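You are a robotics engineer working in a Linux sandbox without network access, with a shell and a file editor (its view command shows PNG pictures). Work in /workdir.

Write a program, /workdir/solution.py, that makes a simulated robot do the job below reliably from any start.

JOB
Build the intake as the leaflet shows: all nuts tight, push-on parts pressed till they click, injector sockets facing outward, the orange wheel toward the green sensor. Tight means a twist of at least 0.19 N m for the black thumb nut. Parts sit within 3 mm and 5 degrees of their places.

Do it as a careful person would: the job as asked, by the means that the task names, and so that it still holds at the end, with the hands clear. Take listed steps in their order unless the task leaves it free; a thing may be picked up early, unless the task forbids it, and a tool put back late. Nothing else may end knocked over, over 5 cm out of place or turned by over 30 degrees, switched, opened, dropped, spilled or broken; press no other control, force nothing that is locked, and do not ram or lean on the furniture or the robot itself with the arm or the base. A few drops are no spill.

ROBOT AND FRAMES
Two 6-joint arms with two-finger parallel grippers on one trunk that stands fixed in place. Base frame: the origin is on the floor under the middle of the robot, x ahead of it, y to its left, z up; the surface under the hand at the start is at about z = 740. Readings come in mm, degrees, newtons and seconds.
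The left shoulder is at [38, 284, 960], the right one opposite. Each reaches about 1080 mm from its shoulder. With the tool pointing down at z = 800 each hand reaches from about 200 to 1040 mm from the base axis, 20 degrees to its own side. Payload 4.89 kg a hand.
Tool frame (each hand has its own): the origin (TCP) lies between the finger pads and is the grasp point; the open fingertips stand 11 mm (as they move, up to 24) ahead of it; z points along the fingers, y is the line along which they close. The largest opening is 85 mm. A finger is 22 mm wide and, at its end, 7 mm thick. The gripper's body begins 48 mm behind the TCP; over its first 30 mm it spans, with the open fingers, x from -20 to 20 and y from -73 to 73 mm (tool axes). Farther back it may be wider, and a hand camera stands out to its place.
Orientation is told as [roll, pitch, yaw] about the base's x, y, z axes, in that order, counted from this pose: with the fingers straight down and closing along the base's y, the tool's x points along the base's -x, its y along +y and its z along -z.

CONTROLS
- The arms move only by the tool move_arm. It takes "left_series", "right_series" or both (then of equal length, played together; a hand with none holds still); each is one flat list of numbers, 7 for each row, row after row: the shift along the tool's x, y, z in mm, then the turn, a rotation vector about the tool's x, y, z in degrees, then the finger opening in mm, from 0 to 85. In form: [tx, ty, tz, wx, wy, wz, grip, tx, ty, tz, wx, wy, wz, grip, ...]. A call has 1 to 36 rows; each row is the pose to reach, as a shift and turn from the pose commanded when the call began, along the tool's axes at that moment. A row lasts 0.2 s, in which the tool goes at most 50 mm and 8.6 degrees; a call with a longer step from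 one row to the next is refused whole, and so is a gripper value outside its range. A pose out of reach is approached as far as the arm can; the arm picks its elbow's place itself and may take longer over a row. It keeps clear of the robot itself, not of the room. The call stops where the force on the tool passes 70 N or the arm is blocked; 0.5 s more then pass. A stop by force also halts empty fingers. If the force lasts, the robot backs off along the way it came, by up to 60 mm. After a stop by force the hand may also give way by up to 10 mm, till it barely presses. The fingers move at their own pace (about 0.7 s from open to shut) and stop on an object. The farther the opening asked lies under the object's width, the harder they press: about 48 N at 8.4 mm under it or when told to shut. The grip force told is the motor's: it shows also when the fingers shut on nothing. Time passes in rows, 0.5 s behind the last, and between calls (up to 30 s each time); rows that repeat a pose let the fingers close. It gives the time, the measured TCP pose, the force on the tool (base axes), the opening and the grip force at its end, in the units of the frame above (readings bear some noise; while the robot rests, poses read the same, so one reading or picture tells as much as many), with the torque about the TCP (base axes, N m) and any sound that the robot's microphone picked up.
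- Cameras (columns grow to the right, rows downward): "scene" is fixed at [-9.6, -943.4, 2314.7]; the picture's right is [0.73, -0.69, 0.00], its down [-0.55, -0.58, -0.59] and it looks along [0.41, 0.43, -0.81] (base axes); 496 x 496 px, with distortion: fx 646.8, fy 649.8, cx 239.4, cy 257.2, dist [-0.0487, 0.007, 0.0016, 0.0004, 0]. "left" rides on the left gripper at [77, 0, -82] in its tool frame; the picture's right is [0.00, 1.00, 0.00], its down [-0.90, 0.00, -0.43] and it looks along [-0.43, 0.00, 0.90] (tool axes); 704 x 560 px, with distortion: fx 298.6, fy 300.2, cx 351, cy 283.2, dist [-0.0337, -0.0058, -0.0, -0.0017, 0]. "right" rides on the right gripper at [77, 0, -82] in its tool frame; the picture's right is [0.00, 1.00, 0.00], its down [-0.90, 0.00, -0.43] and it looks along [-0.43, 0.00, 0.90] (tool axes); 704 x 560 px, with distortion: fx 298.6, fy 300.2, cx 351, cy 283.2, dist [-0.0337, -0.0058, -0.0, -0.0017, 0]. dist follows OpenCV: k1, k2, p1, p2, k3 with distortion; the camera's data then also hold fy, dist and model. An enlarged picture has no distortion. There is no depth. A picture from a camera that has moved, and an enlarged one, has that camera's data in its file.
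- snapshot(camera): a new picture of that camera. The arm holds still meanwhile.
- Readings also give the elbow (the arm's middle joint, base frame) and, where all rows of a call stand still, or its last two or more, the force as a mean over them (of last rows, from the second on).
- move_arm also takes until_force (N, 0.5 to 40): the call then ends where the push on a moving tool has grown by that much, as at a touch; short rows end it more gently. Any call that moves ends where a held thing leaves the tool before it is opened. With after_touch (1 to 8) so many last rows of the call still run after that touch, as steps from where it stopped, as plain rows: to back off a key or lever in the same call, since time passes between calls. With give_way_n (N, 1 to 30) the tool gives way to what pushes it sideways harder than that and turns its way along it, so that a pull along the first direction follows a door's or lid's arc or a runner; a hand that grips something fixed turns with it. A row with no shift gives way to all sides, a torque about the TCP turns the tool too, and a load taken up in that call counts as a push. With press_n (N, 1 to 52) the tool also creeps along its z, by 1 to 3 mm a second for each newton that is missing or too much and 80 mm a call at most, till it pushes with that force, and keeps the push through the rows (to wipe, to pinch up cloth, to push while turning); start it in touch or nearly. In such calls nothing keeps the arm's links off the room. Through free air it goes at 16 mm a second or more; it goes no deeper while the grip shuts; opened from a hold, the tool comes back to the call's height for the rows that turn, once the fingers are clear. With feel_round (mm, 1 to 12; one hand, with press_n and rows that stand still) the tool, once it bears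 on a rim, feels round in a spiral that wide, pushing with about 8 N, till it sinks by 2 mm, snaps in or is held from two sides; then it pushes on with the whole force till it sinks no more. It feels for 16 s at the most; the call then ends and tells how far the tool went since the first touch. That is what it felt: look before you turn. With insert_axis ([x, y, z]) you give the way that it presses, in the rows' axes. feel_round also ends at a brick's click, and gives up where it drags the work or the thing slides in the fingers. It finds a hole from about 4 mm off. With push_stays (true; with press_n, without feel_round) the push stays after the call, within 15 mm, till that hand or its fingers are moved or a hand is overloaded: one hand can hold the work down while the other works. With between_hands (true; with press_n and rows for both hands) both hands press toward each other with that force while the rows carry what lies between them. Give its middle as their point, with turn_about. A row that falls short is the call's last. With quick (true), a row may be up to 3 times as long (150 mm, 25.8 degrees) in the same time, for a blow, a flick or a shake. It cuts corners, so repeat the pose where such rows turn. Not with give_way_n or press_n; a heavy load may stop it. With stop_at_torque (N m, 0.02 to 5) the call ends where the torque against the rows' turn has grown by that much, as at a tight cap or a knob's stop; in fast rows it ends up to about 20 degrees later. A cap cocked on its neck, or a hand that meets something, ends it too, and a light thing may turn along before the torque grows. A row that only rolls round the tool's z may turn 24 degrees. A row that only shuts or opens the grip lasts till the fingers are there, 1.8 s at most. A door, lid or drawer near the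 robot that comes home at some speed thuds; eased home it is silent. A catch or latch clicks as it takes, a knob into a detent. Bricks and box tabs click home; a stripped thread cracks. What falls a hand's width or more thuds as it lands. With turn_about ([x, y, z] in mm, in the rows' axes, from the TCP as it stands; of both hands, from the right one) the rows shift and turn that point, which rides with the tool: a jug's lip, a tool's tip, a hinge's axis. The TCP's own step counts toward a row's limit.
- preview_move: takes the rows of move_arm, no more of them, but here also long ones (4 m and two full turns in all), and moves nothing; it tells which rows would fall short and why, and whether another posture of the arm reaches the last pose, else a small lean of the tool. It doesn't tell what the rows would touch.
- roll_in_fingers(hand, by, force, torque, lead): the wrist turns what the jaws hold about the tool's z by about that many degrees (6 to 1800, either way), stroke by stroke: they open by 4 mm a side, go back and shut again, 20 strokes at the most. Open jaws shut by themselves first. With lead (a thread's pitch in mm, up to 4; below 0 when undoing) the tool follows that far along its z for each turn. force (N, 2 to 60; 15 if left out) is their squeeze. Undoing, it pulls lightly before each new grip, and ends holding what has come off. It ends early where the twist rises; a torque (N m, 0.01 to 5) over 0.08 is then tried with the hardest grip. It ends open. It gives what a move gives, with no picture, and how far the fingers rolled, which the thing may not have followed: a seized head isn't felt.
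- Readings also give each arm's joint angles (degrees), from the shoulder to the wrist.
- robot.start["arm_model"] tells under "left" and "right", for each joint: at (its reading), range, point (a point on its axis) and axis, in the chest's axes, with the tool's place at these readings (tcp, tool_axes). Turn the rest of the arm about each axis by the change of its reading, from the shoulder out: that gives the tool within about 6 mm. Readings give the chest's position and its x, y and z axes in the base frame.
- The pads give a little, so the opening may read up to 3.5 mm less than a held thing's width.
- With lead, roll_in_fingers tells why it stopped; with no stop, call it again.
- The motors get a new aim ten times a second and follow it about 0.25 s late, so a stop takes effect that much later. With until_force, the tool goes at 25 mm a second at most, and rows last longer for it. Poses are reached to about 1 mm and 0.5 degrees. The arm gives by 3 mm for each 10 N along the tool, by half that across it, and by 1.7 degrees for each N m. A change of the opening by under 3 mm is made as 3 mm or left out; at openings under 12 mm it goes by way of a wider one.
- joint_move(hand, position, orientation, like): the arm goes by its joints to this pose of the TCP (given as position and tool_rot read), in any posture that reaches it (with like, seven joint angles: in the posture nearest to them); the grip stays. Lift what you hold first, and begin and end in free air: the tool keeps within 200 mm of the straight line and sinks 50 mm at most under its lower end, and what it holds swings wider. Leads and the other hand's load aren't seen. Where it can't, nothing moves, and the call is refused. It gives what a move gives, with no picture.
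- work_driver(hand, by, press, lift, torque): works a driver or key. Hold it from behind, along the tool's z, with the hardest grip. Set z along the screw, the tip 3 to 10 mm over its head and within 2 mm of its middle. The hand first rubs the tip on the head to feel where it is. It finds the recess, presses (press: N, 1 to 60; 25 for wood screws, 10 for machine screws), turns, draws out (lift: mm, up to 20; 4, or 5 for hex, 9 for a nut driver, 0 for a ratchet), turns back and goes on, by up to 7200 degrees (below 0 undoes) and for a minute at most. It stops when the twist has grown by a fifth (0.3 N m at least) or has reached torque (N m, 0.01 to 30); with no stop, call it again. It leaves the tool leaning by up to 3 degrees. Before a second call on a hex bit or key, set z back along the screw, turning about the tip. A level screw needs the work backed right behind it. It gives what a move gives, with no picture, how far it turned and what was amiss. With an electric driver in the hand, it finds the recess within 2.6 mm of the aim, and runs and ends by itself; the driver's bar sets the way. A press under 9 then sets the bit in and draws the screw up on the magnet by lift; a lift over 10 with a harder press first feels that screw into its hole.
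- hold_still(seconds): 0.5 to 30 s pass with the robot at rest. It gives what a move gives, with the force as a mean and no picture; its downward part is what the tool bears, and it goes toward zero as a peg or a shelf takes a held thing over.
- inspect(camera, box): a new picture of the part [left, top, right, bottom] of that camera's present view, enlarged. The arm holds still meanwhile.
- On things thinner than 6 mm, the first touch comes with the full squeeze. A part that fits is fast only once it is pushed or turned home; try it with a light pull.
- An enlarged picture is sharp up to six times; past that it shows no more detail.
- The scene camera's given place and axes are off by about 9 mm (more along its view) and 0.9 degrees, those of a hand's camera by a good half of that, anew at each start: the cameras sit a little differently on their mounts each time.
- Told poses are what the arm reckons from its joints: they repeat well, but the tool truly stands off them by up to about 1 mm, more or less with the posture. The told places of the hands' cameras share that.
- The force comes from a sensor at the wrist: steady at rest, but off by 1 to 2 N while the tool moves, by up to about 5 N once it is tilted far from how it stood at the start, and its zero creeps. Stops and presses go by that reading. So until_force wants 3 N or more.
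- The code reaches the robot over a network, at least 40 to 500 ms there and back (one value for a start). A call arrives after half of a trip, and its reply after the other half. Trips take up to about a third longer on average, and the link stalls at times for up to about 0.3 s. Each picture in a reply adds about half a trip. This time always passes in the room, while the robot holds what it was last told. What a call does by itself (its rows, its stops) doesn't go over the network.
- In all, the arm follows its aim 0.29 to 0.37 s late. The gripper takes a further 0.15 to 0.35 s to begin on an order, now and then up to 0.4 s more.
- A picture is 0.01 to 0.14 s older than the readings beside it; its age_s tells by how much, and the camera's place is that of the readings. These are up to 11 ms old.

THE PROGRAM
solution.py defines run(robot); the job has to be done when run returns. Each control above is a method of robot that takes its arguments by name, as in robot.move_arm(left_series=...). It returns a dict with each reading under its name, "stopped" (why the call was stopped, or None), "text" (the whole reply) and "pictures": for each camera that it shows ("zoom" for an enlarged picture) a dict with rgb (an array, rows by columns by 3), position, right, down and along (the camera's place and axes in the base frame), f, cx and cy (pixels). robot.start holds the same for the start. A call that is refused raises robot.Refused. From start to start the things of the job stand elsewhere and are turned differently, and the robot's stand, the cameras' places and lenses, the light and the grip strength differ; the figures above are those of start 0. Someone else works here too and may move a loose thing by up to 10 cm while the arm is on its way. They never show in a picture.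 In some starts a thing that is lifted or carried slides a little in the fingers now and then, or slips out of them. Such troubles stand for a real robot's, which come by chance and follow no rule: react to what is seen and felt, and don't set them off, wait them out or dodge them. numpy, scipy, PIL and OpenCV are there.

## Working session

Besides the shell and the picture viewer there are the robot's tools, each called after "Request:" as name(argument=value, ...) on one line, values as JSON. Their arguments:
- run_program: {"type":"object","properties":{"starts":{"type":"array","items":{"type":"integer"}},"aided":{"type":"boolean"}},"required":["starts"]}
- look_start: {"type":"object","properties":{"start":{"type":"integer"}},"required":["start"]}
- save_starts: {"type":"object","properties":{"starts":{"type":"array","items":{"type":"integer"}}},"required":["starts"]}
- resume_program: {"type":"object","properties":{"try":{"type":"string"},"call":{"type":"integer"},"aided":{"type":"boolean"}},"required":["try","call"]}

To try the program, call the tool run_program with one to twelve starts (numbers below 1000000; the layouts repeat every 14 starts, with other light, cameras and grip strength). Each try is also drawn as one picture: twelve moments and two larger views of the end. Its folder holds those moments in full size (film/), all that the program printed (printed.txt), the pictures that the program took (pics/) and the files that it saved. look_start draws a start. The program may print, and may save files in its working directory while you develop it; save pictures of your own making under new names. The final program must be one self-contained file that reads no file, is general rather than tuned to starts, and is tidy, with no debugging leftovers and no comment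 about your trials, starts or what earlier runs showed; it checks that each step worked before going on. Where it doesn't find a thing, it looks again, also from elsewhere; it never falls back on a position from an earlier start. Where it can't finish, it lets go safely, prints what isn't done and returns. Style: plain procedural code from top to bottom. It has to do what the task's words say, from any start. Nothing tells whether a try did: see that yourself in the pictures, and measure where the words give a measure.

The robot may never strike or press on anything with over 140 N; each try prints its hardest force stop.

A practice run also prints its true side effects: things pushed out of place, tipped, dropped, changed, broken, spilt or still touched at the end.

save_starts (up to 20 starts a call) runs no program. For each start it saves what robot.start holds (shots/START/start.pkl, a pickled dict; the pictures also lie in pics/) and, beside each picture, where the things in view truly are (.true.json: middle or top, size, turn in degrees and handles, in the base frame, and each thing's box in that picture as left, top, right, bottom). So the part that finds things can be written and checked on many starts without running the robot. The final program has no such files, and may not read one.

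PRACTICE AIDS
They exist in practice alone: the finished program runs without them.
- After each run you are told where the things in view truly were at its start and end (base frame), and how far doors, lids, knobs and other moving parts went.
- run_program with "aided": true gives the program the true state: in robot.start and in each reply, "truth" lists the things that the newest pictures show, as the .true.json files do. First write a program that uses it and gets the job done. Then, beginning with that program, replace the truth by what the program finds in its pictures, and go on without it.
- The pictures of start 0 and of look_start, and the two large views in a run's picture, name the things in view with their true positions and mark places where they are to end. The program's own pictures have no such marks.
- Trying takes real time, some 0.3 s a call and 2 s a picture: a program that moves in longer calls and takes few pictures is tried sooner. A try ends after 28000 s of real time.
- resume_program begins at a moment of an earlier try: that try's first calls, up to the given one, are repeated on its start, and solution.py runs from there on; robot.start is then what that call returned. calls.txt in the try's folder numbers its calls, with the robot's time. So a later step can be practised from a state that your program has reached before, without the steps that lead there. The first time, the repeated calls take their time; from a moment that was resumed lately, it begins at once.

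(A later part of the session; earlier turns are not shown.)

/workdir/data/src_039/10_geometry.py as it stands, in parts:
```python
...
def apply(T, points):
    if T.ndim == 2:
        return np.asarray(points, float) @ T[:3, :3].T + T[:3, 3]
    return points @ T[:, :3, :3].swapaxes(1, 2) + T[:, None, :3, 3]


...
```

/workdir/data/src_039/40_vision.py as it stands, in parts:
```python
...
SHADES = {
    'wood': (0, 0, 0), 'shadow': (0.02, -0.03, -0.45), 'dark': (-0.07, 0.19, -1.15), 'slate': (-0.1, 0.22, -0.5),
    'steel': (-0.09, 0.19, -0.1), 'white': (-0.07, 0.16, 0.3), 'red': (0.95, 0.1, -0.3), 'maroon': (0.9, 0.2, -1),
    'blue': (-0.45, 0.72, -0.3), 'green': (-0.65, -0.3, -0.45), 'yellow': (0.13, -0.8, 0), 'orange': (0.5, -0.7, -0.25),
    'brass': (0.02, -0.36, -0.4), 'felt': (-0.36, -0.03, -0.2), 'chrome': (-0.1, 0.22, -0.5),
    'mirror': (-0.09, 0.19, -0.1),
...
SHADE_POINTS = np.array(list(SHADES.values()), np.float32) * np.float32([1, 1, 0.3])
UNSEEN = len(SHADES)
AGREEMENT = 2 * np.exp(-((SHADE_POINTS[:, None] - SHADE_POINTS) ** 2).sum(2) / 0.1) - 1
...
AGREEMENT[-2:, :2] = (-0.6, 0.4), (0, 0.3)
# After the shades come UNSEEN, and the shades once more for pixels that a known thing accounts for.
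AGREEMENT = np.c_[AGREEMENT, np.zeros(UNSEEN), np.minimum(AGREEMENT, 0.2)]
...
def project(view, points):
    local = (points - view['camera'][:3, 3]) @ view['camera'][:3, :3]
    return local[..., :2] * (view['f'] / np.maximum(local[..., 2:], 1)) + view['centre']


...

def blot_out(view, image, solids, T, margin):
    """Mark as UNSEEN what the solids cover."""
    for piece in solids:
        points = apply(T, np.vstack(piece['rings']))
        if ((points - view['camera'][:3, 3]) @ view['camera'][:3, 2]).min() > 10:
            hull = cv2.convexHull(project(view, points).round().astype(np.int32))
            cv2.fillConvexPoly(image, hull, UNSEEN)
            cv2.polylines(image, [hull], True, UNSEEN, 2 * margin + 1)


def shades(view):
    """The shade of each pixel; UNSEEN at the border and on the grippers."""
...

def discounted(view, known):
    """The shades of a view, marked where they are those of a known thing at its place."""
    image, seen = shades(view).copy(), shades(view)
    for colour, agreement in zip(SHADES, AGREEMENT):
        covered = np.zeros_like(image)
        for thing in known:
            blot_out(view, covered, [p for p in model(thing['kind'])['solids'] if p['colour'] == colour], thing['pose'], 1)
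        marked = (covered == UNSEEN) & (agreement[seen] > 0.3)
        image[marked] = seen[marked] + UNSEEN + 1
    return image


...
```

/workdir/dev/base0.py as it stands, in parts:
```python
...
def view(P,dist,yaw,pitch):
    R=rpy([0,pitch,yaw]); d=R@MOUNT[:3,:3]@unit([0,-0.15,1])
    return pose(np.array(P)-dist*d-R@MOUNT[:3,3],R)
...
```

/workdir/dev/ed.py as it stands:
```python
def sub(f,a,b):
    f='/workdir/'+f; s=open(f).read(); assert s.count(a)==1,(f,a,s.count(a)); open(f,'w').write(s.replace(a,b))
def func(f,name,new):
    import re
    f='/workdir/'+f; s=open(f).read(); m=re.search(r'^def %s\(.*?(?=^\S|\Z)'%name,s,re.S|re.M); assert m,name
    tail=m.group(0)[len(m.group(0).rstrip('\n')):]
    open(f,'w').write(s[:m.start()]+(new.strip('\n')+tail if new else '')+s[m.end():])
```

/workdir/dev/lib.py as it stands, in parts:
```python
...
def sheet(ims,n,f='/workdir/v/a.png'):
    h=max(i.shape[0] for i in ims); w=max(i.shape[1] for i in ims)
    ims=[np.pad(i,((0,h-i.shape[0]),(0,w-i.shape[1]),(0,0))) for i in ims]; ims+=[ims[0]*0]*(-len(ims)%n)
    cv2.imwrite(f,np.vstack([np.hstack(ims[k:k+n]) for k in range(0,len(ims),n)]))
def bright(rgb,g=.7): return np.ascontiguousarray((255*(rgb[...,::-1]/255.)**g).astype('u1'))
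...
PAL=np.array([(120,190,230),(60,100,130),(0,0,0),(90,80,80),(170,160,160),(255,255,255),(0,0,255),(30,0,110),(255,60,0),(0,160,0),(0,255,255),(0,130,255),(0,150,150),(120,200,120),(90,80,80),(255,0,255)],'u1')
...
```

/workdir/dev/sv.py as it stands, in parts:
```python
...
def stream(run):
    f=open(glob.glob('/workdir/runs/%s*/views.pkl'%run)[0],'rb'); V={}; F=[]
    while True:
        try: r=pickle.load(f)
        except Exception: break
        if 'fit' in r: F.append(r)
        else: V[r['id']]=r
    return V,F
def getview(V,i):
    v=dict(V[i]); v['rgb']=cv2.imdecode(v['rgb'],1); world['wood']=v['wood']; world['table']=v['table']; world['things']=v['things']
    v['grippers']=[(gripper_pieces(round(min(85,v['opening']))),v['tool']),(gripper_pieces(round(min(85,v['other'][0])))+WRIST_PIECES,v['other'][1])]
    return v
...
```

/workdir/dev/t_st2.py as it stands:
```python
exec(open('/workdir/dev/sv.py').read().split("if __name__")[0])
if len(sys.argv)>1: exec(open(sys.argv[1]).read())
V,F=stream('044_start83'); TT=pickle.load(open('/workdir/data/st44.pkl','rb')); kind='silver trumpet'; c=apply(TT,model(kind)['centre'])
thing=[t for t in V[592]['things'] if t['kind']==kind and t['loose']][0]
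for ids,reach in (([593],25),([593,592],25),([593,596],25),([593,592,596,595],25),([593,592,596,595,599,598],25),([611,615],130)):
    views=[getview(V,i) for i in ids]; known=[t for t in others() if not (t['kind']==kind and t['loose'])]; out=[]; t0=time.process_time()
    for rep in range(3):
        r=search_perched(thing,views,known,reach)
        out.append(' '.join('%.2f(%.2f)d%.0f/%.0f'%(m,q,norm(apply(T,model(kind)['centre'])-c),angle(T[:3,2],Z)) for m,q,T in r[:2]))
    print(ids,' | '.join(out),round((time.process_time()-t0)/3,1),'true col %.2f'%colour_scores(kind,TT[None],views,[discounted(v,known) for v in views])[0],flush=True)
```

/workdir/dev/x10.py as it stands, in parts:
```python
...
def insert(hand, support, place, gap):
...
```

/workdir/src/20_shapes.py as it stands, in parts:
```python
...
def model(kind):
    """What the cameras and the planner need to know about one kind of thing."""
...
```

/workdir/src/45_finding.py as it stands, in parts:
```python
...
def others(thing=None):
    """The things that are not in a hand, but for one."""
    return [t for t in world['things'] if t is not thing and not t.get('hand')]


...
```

View /workdir/v/a.png

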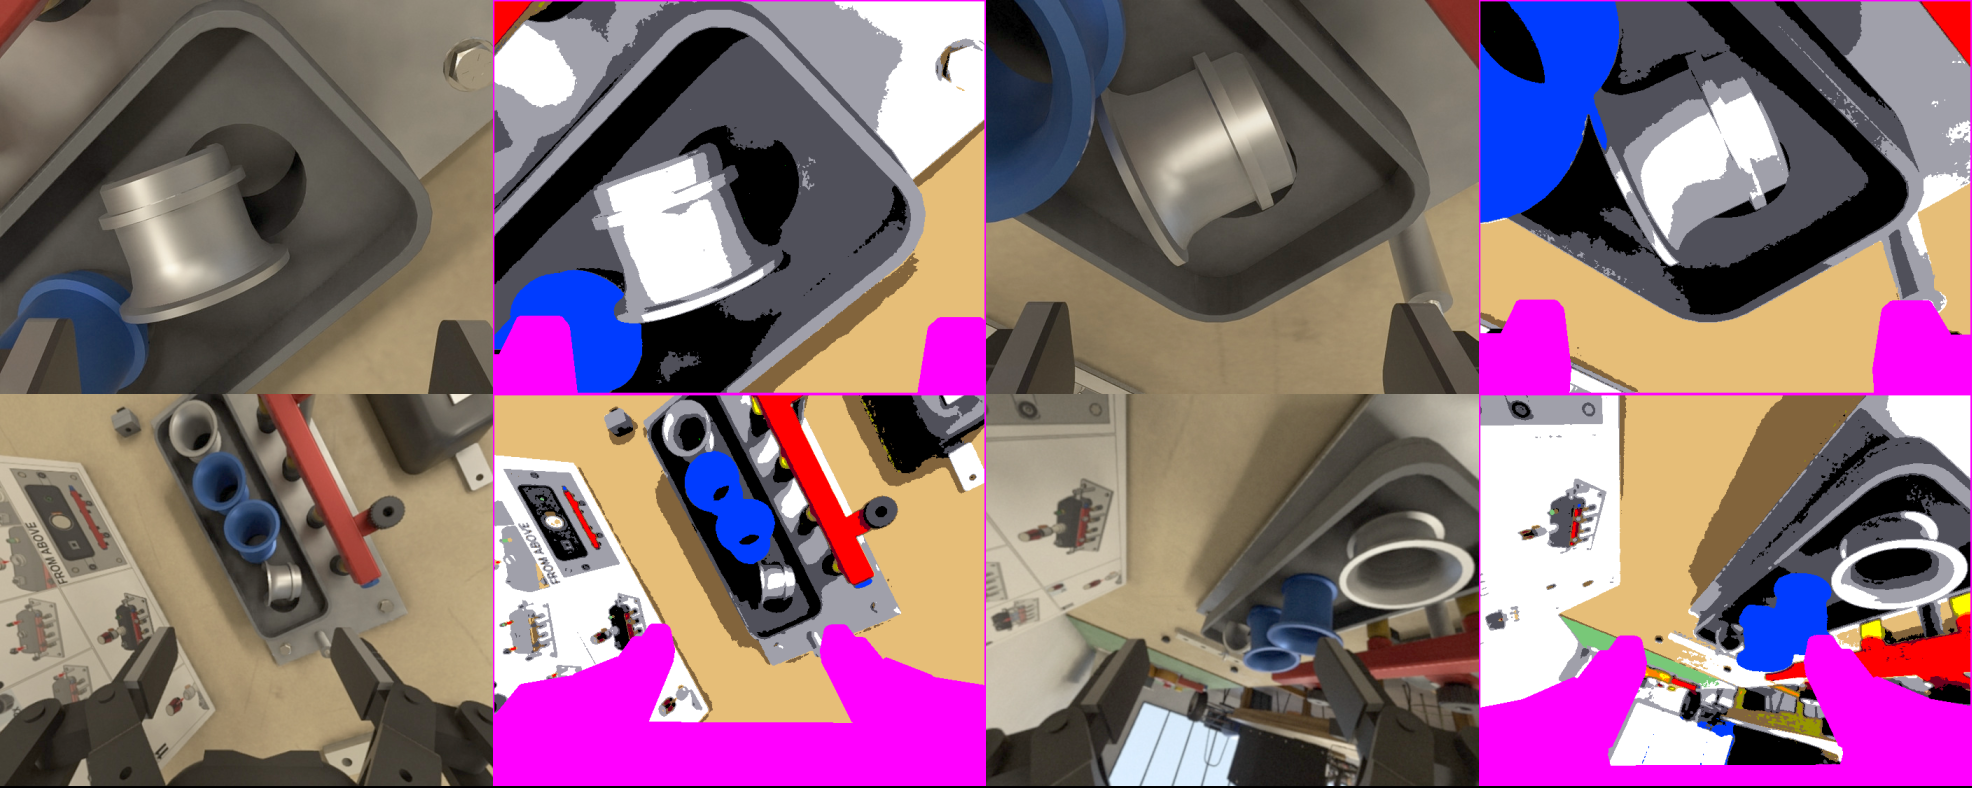

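```bash
cd /workdir; grep -n "blot_out" src/*.py; python - <<'P'
import sys; sys.path.insert(0,'dev')
from ed import *
func('src/40_vision.py','blot_out','''def blot_out(view, image, solids, T, margin, shade=UNSEEN):
    """Paint over what the solids cover."""
    for piece in solids:
        points = apply(T, np.vstack(piece['rings']))
        if ((points - view['camera'][:3, 3]) @ view['camera'][:3, 2]).min() > 10:
            hull = cv2.convexHull(project(view, points).round().astype(np.int32))
            cv2.fillConvexPoly(image, hull, shade)
            cv2.polylines(image, [hull], True, shade, 2 * margin + 1)
''')
func('src/40_vision.py','discounted','''def discounted(view, known):
    """The shades of a view, marked where they are those of the topmost known thing at their place."""
    seen, expected = shades(view), np.full_like(shades(view), UNSEEN)
    pieces = [(piece, thing['pose']) for thing in known for piece in model(thing['kind'])['solids']]
    for piece, T in sorted(pieces, key=lambda item: apply(item[1], item[0]['centre'])[2]):
        blot_out(view, expected, [piece], T, 1, list(SHADES).index(piece['colour']))
    return np.where(EXPLAINS[expected, seen], seen + UNSEEN + 1, seen)
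''')
sub('src/40_vision.py','''# After the shades come UNSEEN''','''# The shades that a piece of each shade may show; the dull slate never shines like steel.
EXPLAINS = np.pad(AGREEMENT > 0.3, (0, 1))
EXPLAINS[list(SHADES).index('slate'), :UNSEEN] &= SHADE_POINTS[:, 2] < -0.1
# After the shades come UNSEEN''')
P
(python dev/t_st2.py > v/c1.txt & (python dev/t_perch2.py; python dev/t_cov2.py true) > v/c2.txt; wait); cat v/c1.txt v/c2.txt
```

```text
src/40_vision.py:54:def blot_out(view, image, solids, T, margin):
src/40_vision.py:77:            blot_out(view, image, solids, T, 3)
src/40_vision.py:86:        blot_out(view, image, model(thing['kind'])['solids'], thing['pose'], 1)
src/40_vision.py:96:            blot_out(view, covered, [p for p in model(thing['kind'])['solids'] if p['colour'] == colour], thing['pose'], 1)
[593] 1.23(0.66)d0/75 0.45(0.31)d7/61 | 1.22(0.67)d0/75 0.80(0.49)d68/97 | 1.26(0.67)d0/75 0.63(0.31)d6/60 4.8 true col 0.74
[593, 592] 1.31(0.60)d0/75 0.87(0.43)d27/69 | 0.65(0.29)d7/122 0.64(0.34)d8/63 | 1.13(0.56)d2/75 0.86(0.36)d10/64 7.2 true col 0.76
[593, 596] 1.32(0.65)d0/75 1.27(0.65)d0/75 | 1.31(0.63)d0/75 1.28(0.63)d0/75 | 1.30(0.64)d0/75 1.26(0.65)d0/75 8.3 true col 0.73
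[593, 592, 596, 595] 1.22(0.61)d0/75 0.46(0.27)d7/115 | 1.22(0.61)d0/75 0.51(0.32)d12/144 | 1.25(0.61)d0/75 0.59(0.29)d4/105 10.1 true col 0.73
[593, 592, 596, 595, 599, 598] 1.25(0.60)d0/74 1.22(0.60)d0/74 | 1.25(0.60)d0/74 1.25(0.60)d0/74 | 1.29(0.59)d0/74 0.54(0.33)d12/138 12.6 true col 0.73
[611, 615] 0.53(0.29)d74/102 0.52(0.28)d75/116 | 0.67(0.48)d141/10 0.53(0.31)d74/93 | 0.52(0.28)d83/48 0.47(0.31)d73/93 7.2 true col 0.38
blue trumpet [510, 512] [ 800. -210.  802.] 0.95(0.61)d1/47 0.84(0.60)d1/47 | 0.95(0.61)d1/47 0.71(0.51)d78/155 6.3
blue trumpet [515, 518] [ 800. -210.  802.] 1.20(0.71)d1/47 0.92(0.38)d9/147 | 1.32(0.71)d1/47 1.30(0.70)d1/47 7.7
blue trumpet [526, 529] [ 800. -210.  802.] 1.31(0.67)d1/47 1.19(0.61)d2/47 | 1.30(0.67)d1/47 1.27(0.67)d1/47 7.2
blue trumpet [538, 541, 545] [ 800. -210.  802.] 1.46(0.62)d1/47 1.34(0.61)d1/47 | 1.43(0.62)d1/47 1.42(0.61)d1/47 12.1
blue trumpet [550, 553] [ 800. -210.  802.] 1.41(0.65)d1/47 1.37(0.65)d1/47 | 1.35(0.65)d1/47 0.73(0.39)d20/152 7.5
injector [98, 100] [ 705. -259.  758.] 1.09(0.56)d1/90 0.99(0.46)d139/126 | 1.09(0.56)d1/90 0.98(0.49)d138/122 5.7
injector [103, 107] [ 705. -259.  758.] 1.39(0.71)d1/90 1.36(0.71)d1/90 | 1.39(0.69)d1/90 1.36(0.71)d1/90 7.8
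injector [209, 212] [ 675. -196.  754.] 1.44(0.87)d0/88 1.43(0.86)d0/88 | 1.44(0.87)d0/88 1.43(0.87)d0/88 7.4
injector [194, 196] [ 675. -196.  754.] 1.09(0.58)d0/89 1.01(0.55)d4/89 | 1.09(0.55)d3/89 1.05(0.57)d1/89 7.6
filter [1319, 1321] (751, -542, 767) 1.35(0.50)d1/179 1.32(0.52)d0/176 | 1.36(0.52)d0/176 1.33(0.52)d0/176 6.8
[396, 398] 0.86(0.51)d1/1 0.86(0.51)d1/1 0.86(0.50)d1/1 0.68(0.44)d6/6 9.8s
[513, 517] 0.77(0.53)d1/34 0.59(0.42)d6/35 0.37(0.36)d22/30 0.31(0.40)d25/32 9.4s
[783, 786] 1.02(0.58)d2/0 1.02(0.58)d2/0 1.01(0.58)d2/0 1.01(0.58)d2/0 9.4s
[798, 802, 801] 0.82(0.40)d1/1 0.80(0.39)d2/4 0.78(0.38)d2/4 0.78(0.38)d4/4 13.3s
[790, 789] 0.93(0.49)d6/5 0.93(0.48)d8/6 0.92(0.48)d7/6 0.90(0.43)d1/1 9.4s
[455, 458] 0.76(0.47)d1/4 0.74(0.47)d1/4 0.73(0.47)d1/4 0.53(0.38)d1/4 9.9s
[394, 396] 0.89(0.50)d2/7 0.89(0.50)d2/7 0.88(0.50)d2/7 0.87(0.49)d2/7 8.9s
[426, 428] 0.91(0.54)d0/32 0.91(0.54)d1/32 0.91(0.54)d1/32 0.91(0.54)d1/32 8.9s
[530, 533] 0.90(0.48)d0/1 0.89(0.48)d1/2 0.89(0.48)d1/2 0.89(0.48)d1/2 7.4s
```

```bash
cd /workdir; python - <<'P'
import sys; sys.path.insert(0,'dev')
from ed import *
func('src/40_vision.py','discounted','''def discounted(view, known):
    """The shades of a view, marked where they are those of the topmost large or small known piece at their place."""
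    seen = shades(view)
    large, small = np.full((2, *seen.shape), UNSEEN, np.uint8)
    pieces = [(piece, thing['pose']) for thing in known for piece in model(thing['kind'])['solids']]
    for piece, T in sorted(pieces, key=lambda item: apply(item[1], item[0]['centre'])[2]):
        blot_out(view, large if piece['radius'] > 60 else small, [piece], T, 1, list(SHADES).index(piece['colour']))
    return np.where(EXPLAINS[large, seen] | EXPLAINS[small, seen], seen + UNSEEN + 1, seen)
''')
P
cat > dev/t_sh.py <<'P'
exec(open('/workdir/dev/sv.py').read().split("if __name__")[0])
ims=[]
for a in sys.argv[1:]:
    if '_' in a: V,F=stream(a); continue
    v=getview(V,int(a)); d=discounted(v,others()); im=PAL[np.minimum(d,15)]; im[d>UNSEEN]=(160,200,160); im[d==UNSEEN]=(200,150,200); ims+=[bright(v['rgb']),im]
sheet([cv2.resize(i,None,fx=.7,fy=.7,interpolation=cv2.INTER_AREA) for i in ims],4)
P
python dev/t_sh.py 020_start29 98 100 044_start83 611 595
```

```text
(no output)
```

View /workdir/v/a.png

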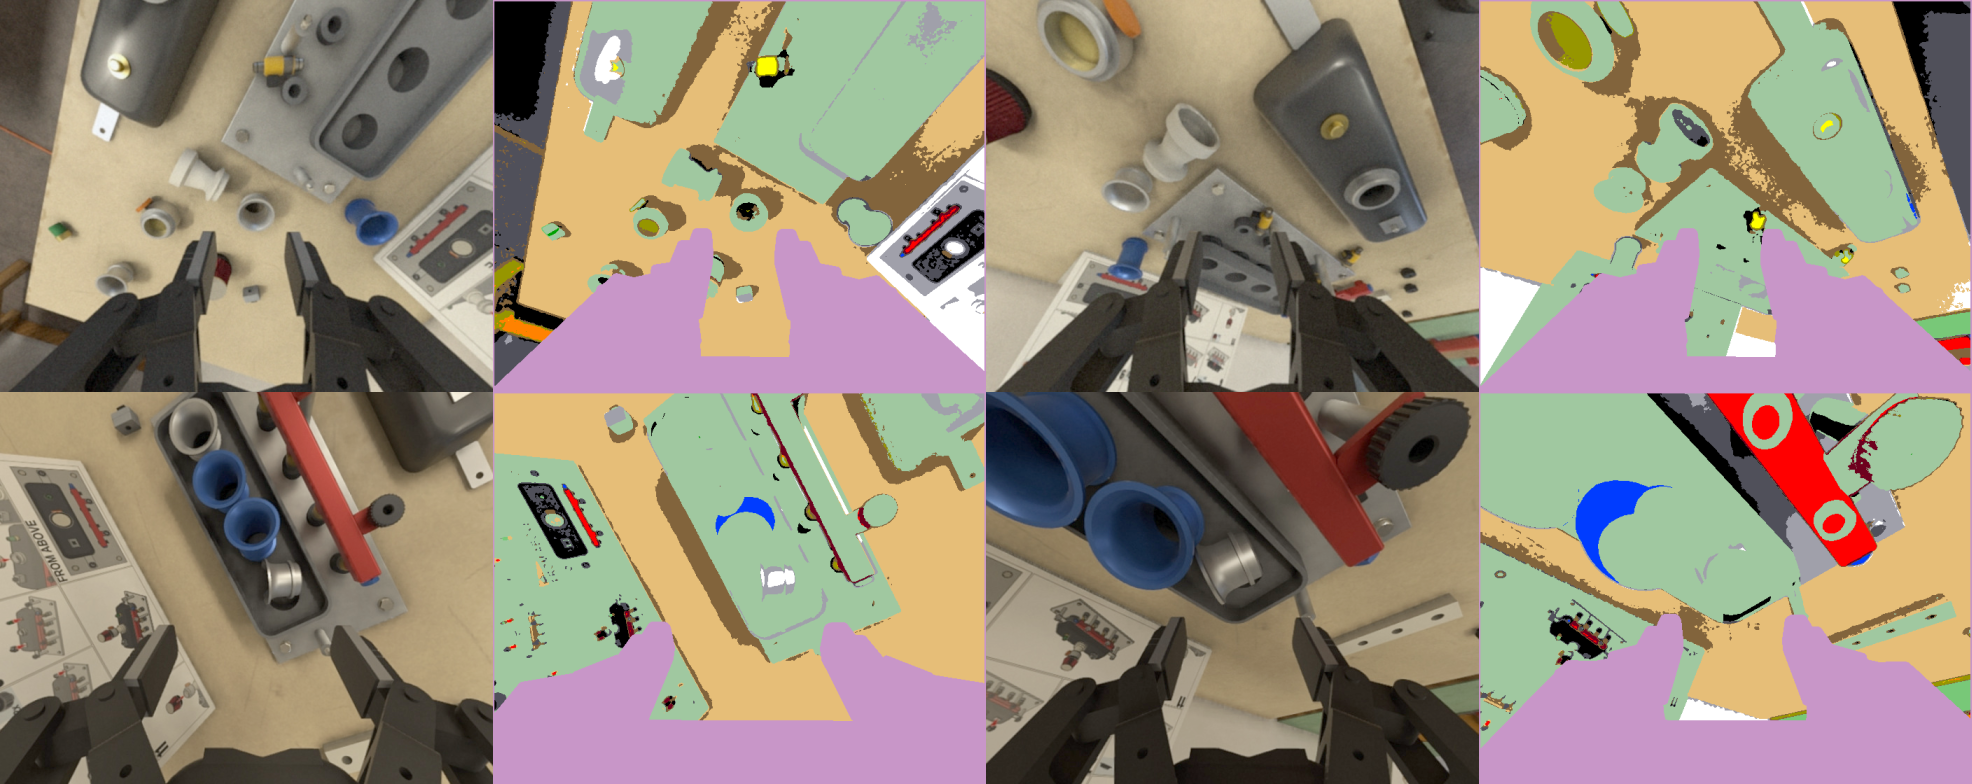

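```bash
cd /workdir && wc -l src/*.py && cat build.sh && cat dev/hooks.py
```

```text
    17 src/00_header.py
   182 src/10_geometry.py
   156 src/20_shapes.py
   164 src/30_arm.py
   301 src/40_vision.py
   184 src/45_finding.py
   409 src/50_planning.py
   243 src/55_looking.py
   316 src/60_handling.py
   162 src/70_job.py
  2134 total
#!/bin/bash
# usage: build.sh final | build.sh [stop_after_step] [run_folder step]
cd /workdir
python - "$@" <<'P'
import sys,glob,pickle,os
s='\n\n'.join(open(f).read() for f in sorted(glob.glob('src/*.py'))); a=sys.argv[1:]
if a[:1]!=['final']:
    res=(a[1],int(a[2])) if len(a)>2 else None
    s+='\n_STOP=%s; _RESUME=%r\n'%(a[0] if a else 99,res)+open('dev/hooks.py').read()+(open(os.environ['X']).read() if os.environ.get('X') else '')
    if res: print('resume at call',pickle.load(open('runs/%s/ck%d.pkl'%res,'rb'))['n'])
open('solution.py','w').write(s); compile(s,'s','exec'); print(s.count('\n'),'lines')
P

# ================= DEV HOOKS
import time as _time, pickle as _pk, os as _os, traceback as _tb, resource as _rs
np.set_printoptions(precision=1, suppress=True, linewidth=200)
_LIMIT = 3600; _GO_ON = False; _print = print; _said = []
def print(*a, **k):
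    if 'file' in k: return _print(*a, **k)
    if a[0] != 'Trouble:' or (str(a[1]) not in _said and len(_said) < 6): _print(*a, **k)
    if a[0] == 'Trouble:' and str(a[1]) not in _said: _said.append(str(a[1]))
_D = dict(n=0, clock=0, depth=0, step=0, stack=[], nv=0)
_LOG = open('log.txt', 'w'); _VF = open('views.pkl', 'wb')
def _log(*a): print('%4d %6.1f' % (_D['n'], _D['clock']), ' ' * _D['depth'], *a, file=_LOG, flush=True)
class _Stop(BaseException): pass
class _Rob:
    def __init__(s, r): s.r = r; s.start = r.start; s.Refused = r.Refused
    def __getattr__(s, name):
        def f(**k):
            try: r = getattr(s.r, name)(**k)
            except Exception as e: _log('REFUSED', name, e); raise
            _D['n'] += 1; _D['clock'] = r.get('clock', _D['clock'])
            ex = {a: b for a, b in r.items() if not a.startswith(('left', 'right', 'chest', 'stopped in', 'taken', 'stops so far')) and 'times; it' not in a and a not in ('text', 'clock', 'truth', 'pictures') and b is not None}
            if 'press' in _D['stack']: ex.pop('heard', 0)
            if ex and not (len(ex) == 1 and 'until_force' in k and 'changed by as much' in str(ex.get('stopped'))): _log('REPLY', name, ex)
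            _D['reply'] = r
            if 'left the tool' in str(r.get('stopped')):
                n = 'left' if 'left hand' in r['stopped'] else 'right'; b = thing_of('base')['pose'][:3, 3]
                _log('SLIP', n, 'at', np.array(r[n + '_position']), 'rel base', np.array(r[n + '_position']) - b, 'pick', _D.get('pick'), 'w', r[n + '_gripper_width'], r[n + '_grip_force'], r.get('heard'), _D['stack'][-2:])
            if _D['clock'] > _LIMIT: raise _Stop('time')
            if 'press' in _D['stack'] or 'start_thread' in _D['stack'] or name == 'roll_in_fingers':
                h = _D['hand']; n = h['name']; T = pose(r[n + '_position'], Rotation.from_euler('xyz', r[n + '_tool_rot'], degrees=True).as_matrix() @ DOWN) @ h['hold']
                d = (T - _D['seat'])[:3, 3] if 'press' not in _D['stack'] else np.array(r[n + '_position']) - _D['home'][:3, 3]; F = r[n + '_contact_force']
                if 'press' in _D['stack']: _D.setdefault('tr', []).append(('%.1f/%.0f' % (d[2], F[2])) + ('!' + r['heard'] if r.get('heard') else '')); _D['lat'] = max(_D.get('lat', (0,)), (norm(F[:2]), str(d[:2]), str(np.array(F[:2]))))
                else: _log('  .', d, 'F', np.array(F), 'M', r[n + '_moment'], 'w', r[n + '_gripper_width'])
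            return r
        return f
_grip = set_grip
def set_grip(hand, o):
    _grip(hand, o)
    if 'grasp' in _D['stack']: _log('grip', o, '->', hand['opening'], 'force', _D['reply'][hand['name'] + '_grip_force'])
def _brief(x):
    if isinstance(x, dict): return x.get('name') or (x.get('kind') and '%s%s' % (x['kind'], centre_of(x).round())) or ('hold' in x and 'leg[%s w%.0f %s last=%s%s cost%.1f]' % (x['hand']['name'], x['width'], x.get('pick_room'), x.get('last'), ' H' * ('second' in x), x['cost'])) or 'dict'
    if isinstance(x, np.ndarray): return str(x[:3, 3]) + 'l%.0f' % lean(x) if x.shape == (4, 4) else str(x) if x.size < 4 else 'arr'
    if isinstance(x, (list, tuple)): return '(' + ','.join(map(_brief, x)) + ')' if len(x) < 4 else 'n%d' % len(x)
    return '%.2f' % x if isinstance(x, float) else str(x)[:30]
def _wrap(name):
    g = globals()[name]
    def f(*a, **k):
        _log(name, *map(_brief, a)); _D['depth'] += 1; _D['stack'].append(name)
        if name == 'line_up': _D['hand'] = a[0]
        if name == 'tighten': _D['hand'], _D['seat'] = a[0], a[2]
        if name == 'press': _D['home'] = a[1]
        if name == 'grasp': _D['pick'] = (a[1]['kind'], a[2][:3, 3].round().tolist(), _D['clock'])
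        try:
            r = g(*a, **k)
            if name == 'line_up': _D['seat'] = r
            if name == 'press': _log('PRESS', ' '.join(_D.pop('tr', [])), 'lat', *_D.pop('lat', (0,))[1:])
            if r is not None and name not in ('look_at_held', 'search_perched', 'plan_route', 'overview', 'views_of', 'go_and_see', 'line_up', 'insert'): _log('->', _brief(r))
            return r
        except Trouble as e:
            if not getattr(e, 'seen', 0): e.seen = 1; _log('TROUBLE', e)
            raise
        finally: _D['depth'] -= 1; _D['stack'].pop()
    globals()[name] = f
for _n in 'calibrate survey look_for look_round check_doubtful lose examine move_aside work_free check_beneath drag plan_drag come_over pick_up search_perched grasp put_down hand_over line_up press press_on_top start_thread tighten nearest_hold insert is_seated lay_aside route_for look_at_held'.split():
    if _n in globals(): _wrap(_n)
for _n in globals().get('_MORE', '').split(): _wrap(_n)
def _things(): return [{k: v for k, v in t.items() if k not in ('patches', 'drawn')} for t in world['things']]
_take = take_view
def take_view(hand, *a, **k):
    v = _take(hand, *a, **k); v['id'] = _D['n']; o = other(hand)
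    _pk.dump(dict(id=v['id'], rgb=cv2.imencode('.jpg', v['rgb'], [1, 93, cv2.IMWRITE_JPEG_SAMPLING_FACTOR, cv2.IMWRITE_JPEG_SAMPLING_FACTOR_444])[1], f=v['f'], centre=v['centre'], camera=v['camera'], tool=v['tool'], opening=hand['opening'], other=(o['opening'], o['tool']),
                  things=_things(), stack=list(_D['stack']), hold=hand.get('hold'), held=hand['held'] and hand['held']['kind'], table=world.get('table'), wood=world['wood'], truth=_D['reply'].get('truth'), step=_D['step']), _VF); _VF.flush()
    return v
_fit = fit_edges
def fit_edges(m, expected, views, give, *a, **k):
    T, q = _fit(m, expected, views, give, *a, **k); top = _D['stack'][-1] if _D['stack'] else ''
    if top not in ('survey', 'look_for') and '_search' not in _D['stack'] and views:
        kind = next((n for n in PIECES if model(n)['solids'] is m['solids']), 'pads'); R = views[0]['tool'][:3, :3] if top in ('look_at_held', 'hand_over') else np.eye(3)
        _log('fit', kind, 'v', [v.get('id') for v in views], 'q%.2f' % q, (apply(T, m['centre']) - apply(expected, m['centre'])) @ R, rotvec(T @ inv(expected)) @ R)
        _pk.dump(dict(fit=kind, ids=[v.get('id') for v in views], T=T, expected=expected, q=q, top=top, give=give), _VF)
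    return T, q
_search = ranked
def ranked(kind, *a, **k):
    _D['stack'].append('_search')
    try: r = _search(kind, *a, **k)
    finally: _D['stack'].pop()
    _log('search', kind, [v.get('id') for v in a[1]][-3:], len(r), ' '.join('%.2f(%.2f)@%.0f,%.0f,%.0f/%.0f' % (x[0], x[1], *apply(x[2], model(kind)['centre']), angle(x[2][:3, 2], Z)) for x in r[:5])); return r
_do = do_next_step
def do_next_step():
    a = steps_left()[0]; i = _D['step'] = STEPS.index(a); _log('=== STEP', i, a[0], 'cpu %.0f' % _time.process_time())
    if not _os.path.exists('ck%d.pkl' % i):
        _pk.dump(dict(n=_D['n'], things=_things(), table=world['table'], wood=world['wood'], hands=[{k: v for k, v in h.items() if k not in ('lens',)} | dict(lens={k: (v if k != 'rgb' else np.zeros(v.shape[:2] + (0,))) for k, v in h['lens'].items()}) for h in world['hands']]), open('ck%d.pkl' % i, 'wb'))
    if i > _STOP: raise _Stop('stop')
    return _do()
_keep = keep_trying
def keep_trying(action, *a):
    def logged(*a):
        try: return action(*a)
        except Trouble as e:
            if not getattr(e, 'seen', 0): _log('TROUBLE', e)
            raise
        except Exception: _log('Error', _tb.format_exc()); raise
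    ok = _keep(logged, *a)
    if not ok: _log('FAILED', _D['step']); print('FAILED', _D['step'])
    return ok
_run = run
def run(robot):
    global set_up, get_ready
    rob = _Rob(robot); steps = list(STEPS)
    if _RESUME:
        c = _pk.load(open('/workdir/runs/%s/ck%d.pkl' % _RESUME, 'rb')); _D['n'] = c['n']
        def set_up(r): world.update({'robot': r, 'lost': {}, 'searches in vain': {}, 'bad spots': [], 'clicks': 0}, **{k: c[k] for k in ('things', 'table', 'wood', 'hands')}); [t.setdefault('tries', 0) for t in world['things']]; [(h.setdefault('unreached', []), h.setdefault('told mount', CAMERA)) for h in world['hands']]
        def get_ready():
            if c.get('fresh'):
                world['lost'] = c.get('lost', {}); take_readings(robot.start)
                for h in world['hands']: h.update(aim=h['tool'], grip=h['opening'], held=None)
            for s in steps[:_RESUME[1]]:
                min((t for t in world['things'] if t['kind'] == s[0]), key=lambda t: norm(t['pose'][:3, 3] - apply(thing_of(s[1])['pose'], s[2])))['step'] = s
    try: _run(rob)
    except _Stop: pass
    except Exception: _log(_tb.format_exc()); print(_tb.format_exc()[-700:])
    _log('END cpu %.0f rss %d' % (_time.process_time(), _rs.getrusage(0).ru_maxrss / 1024))
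```

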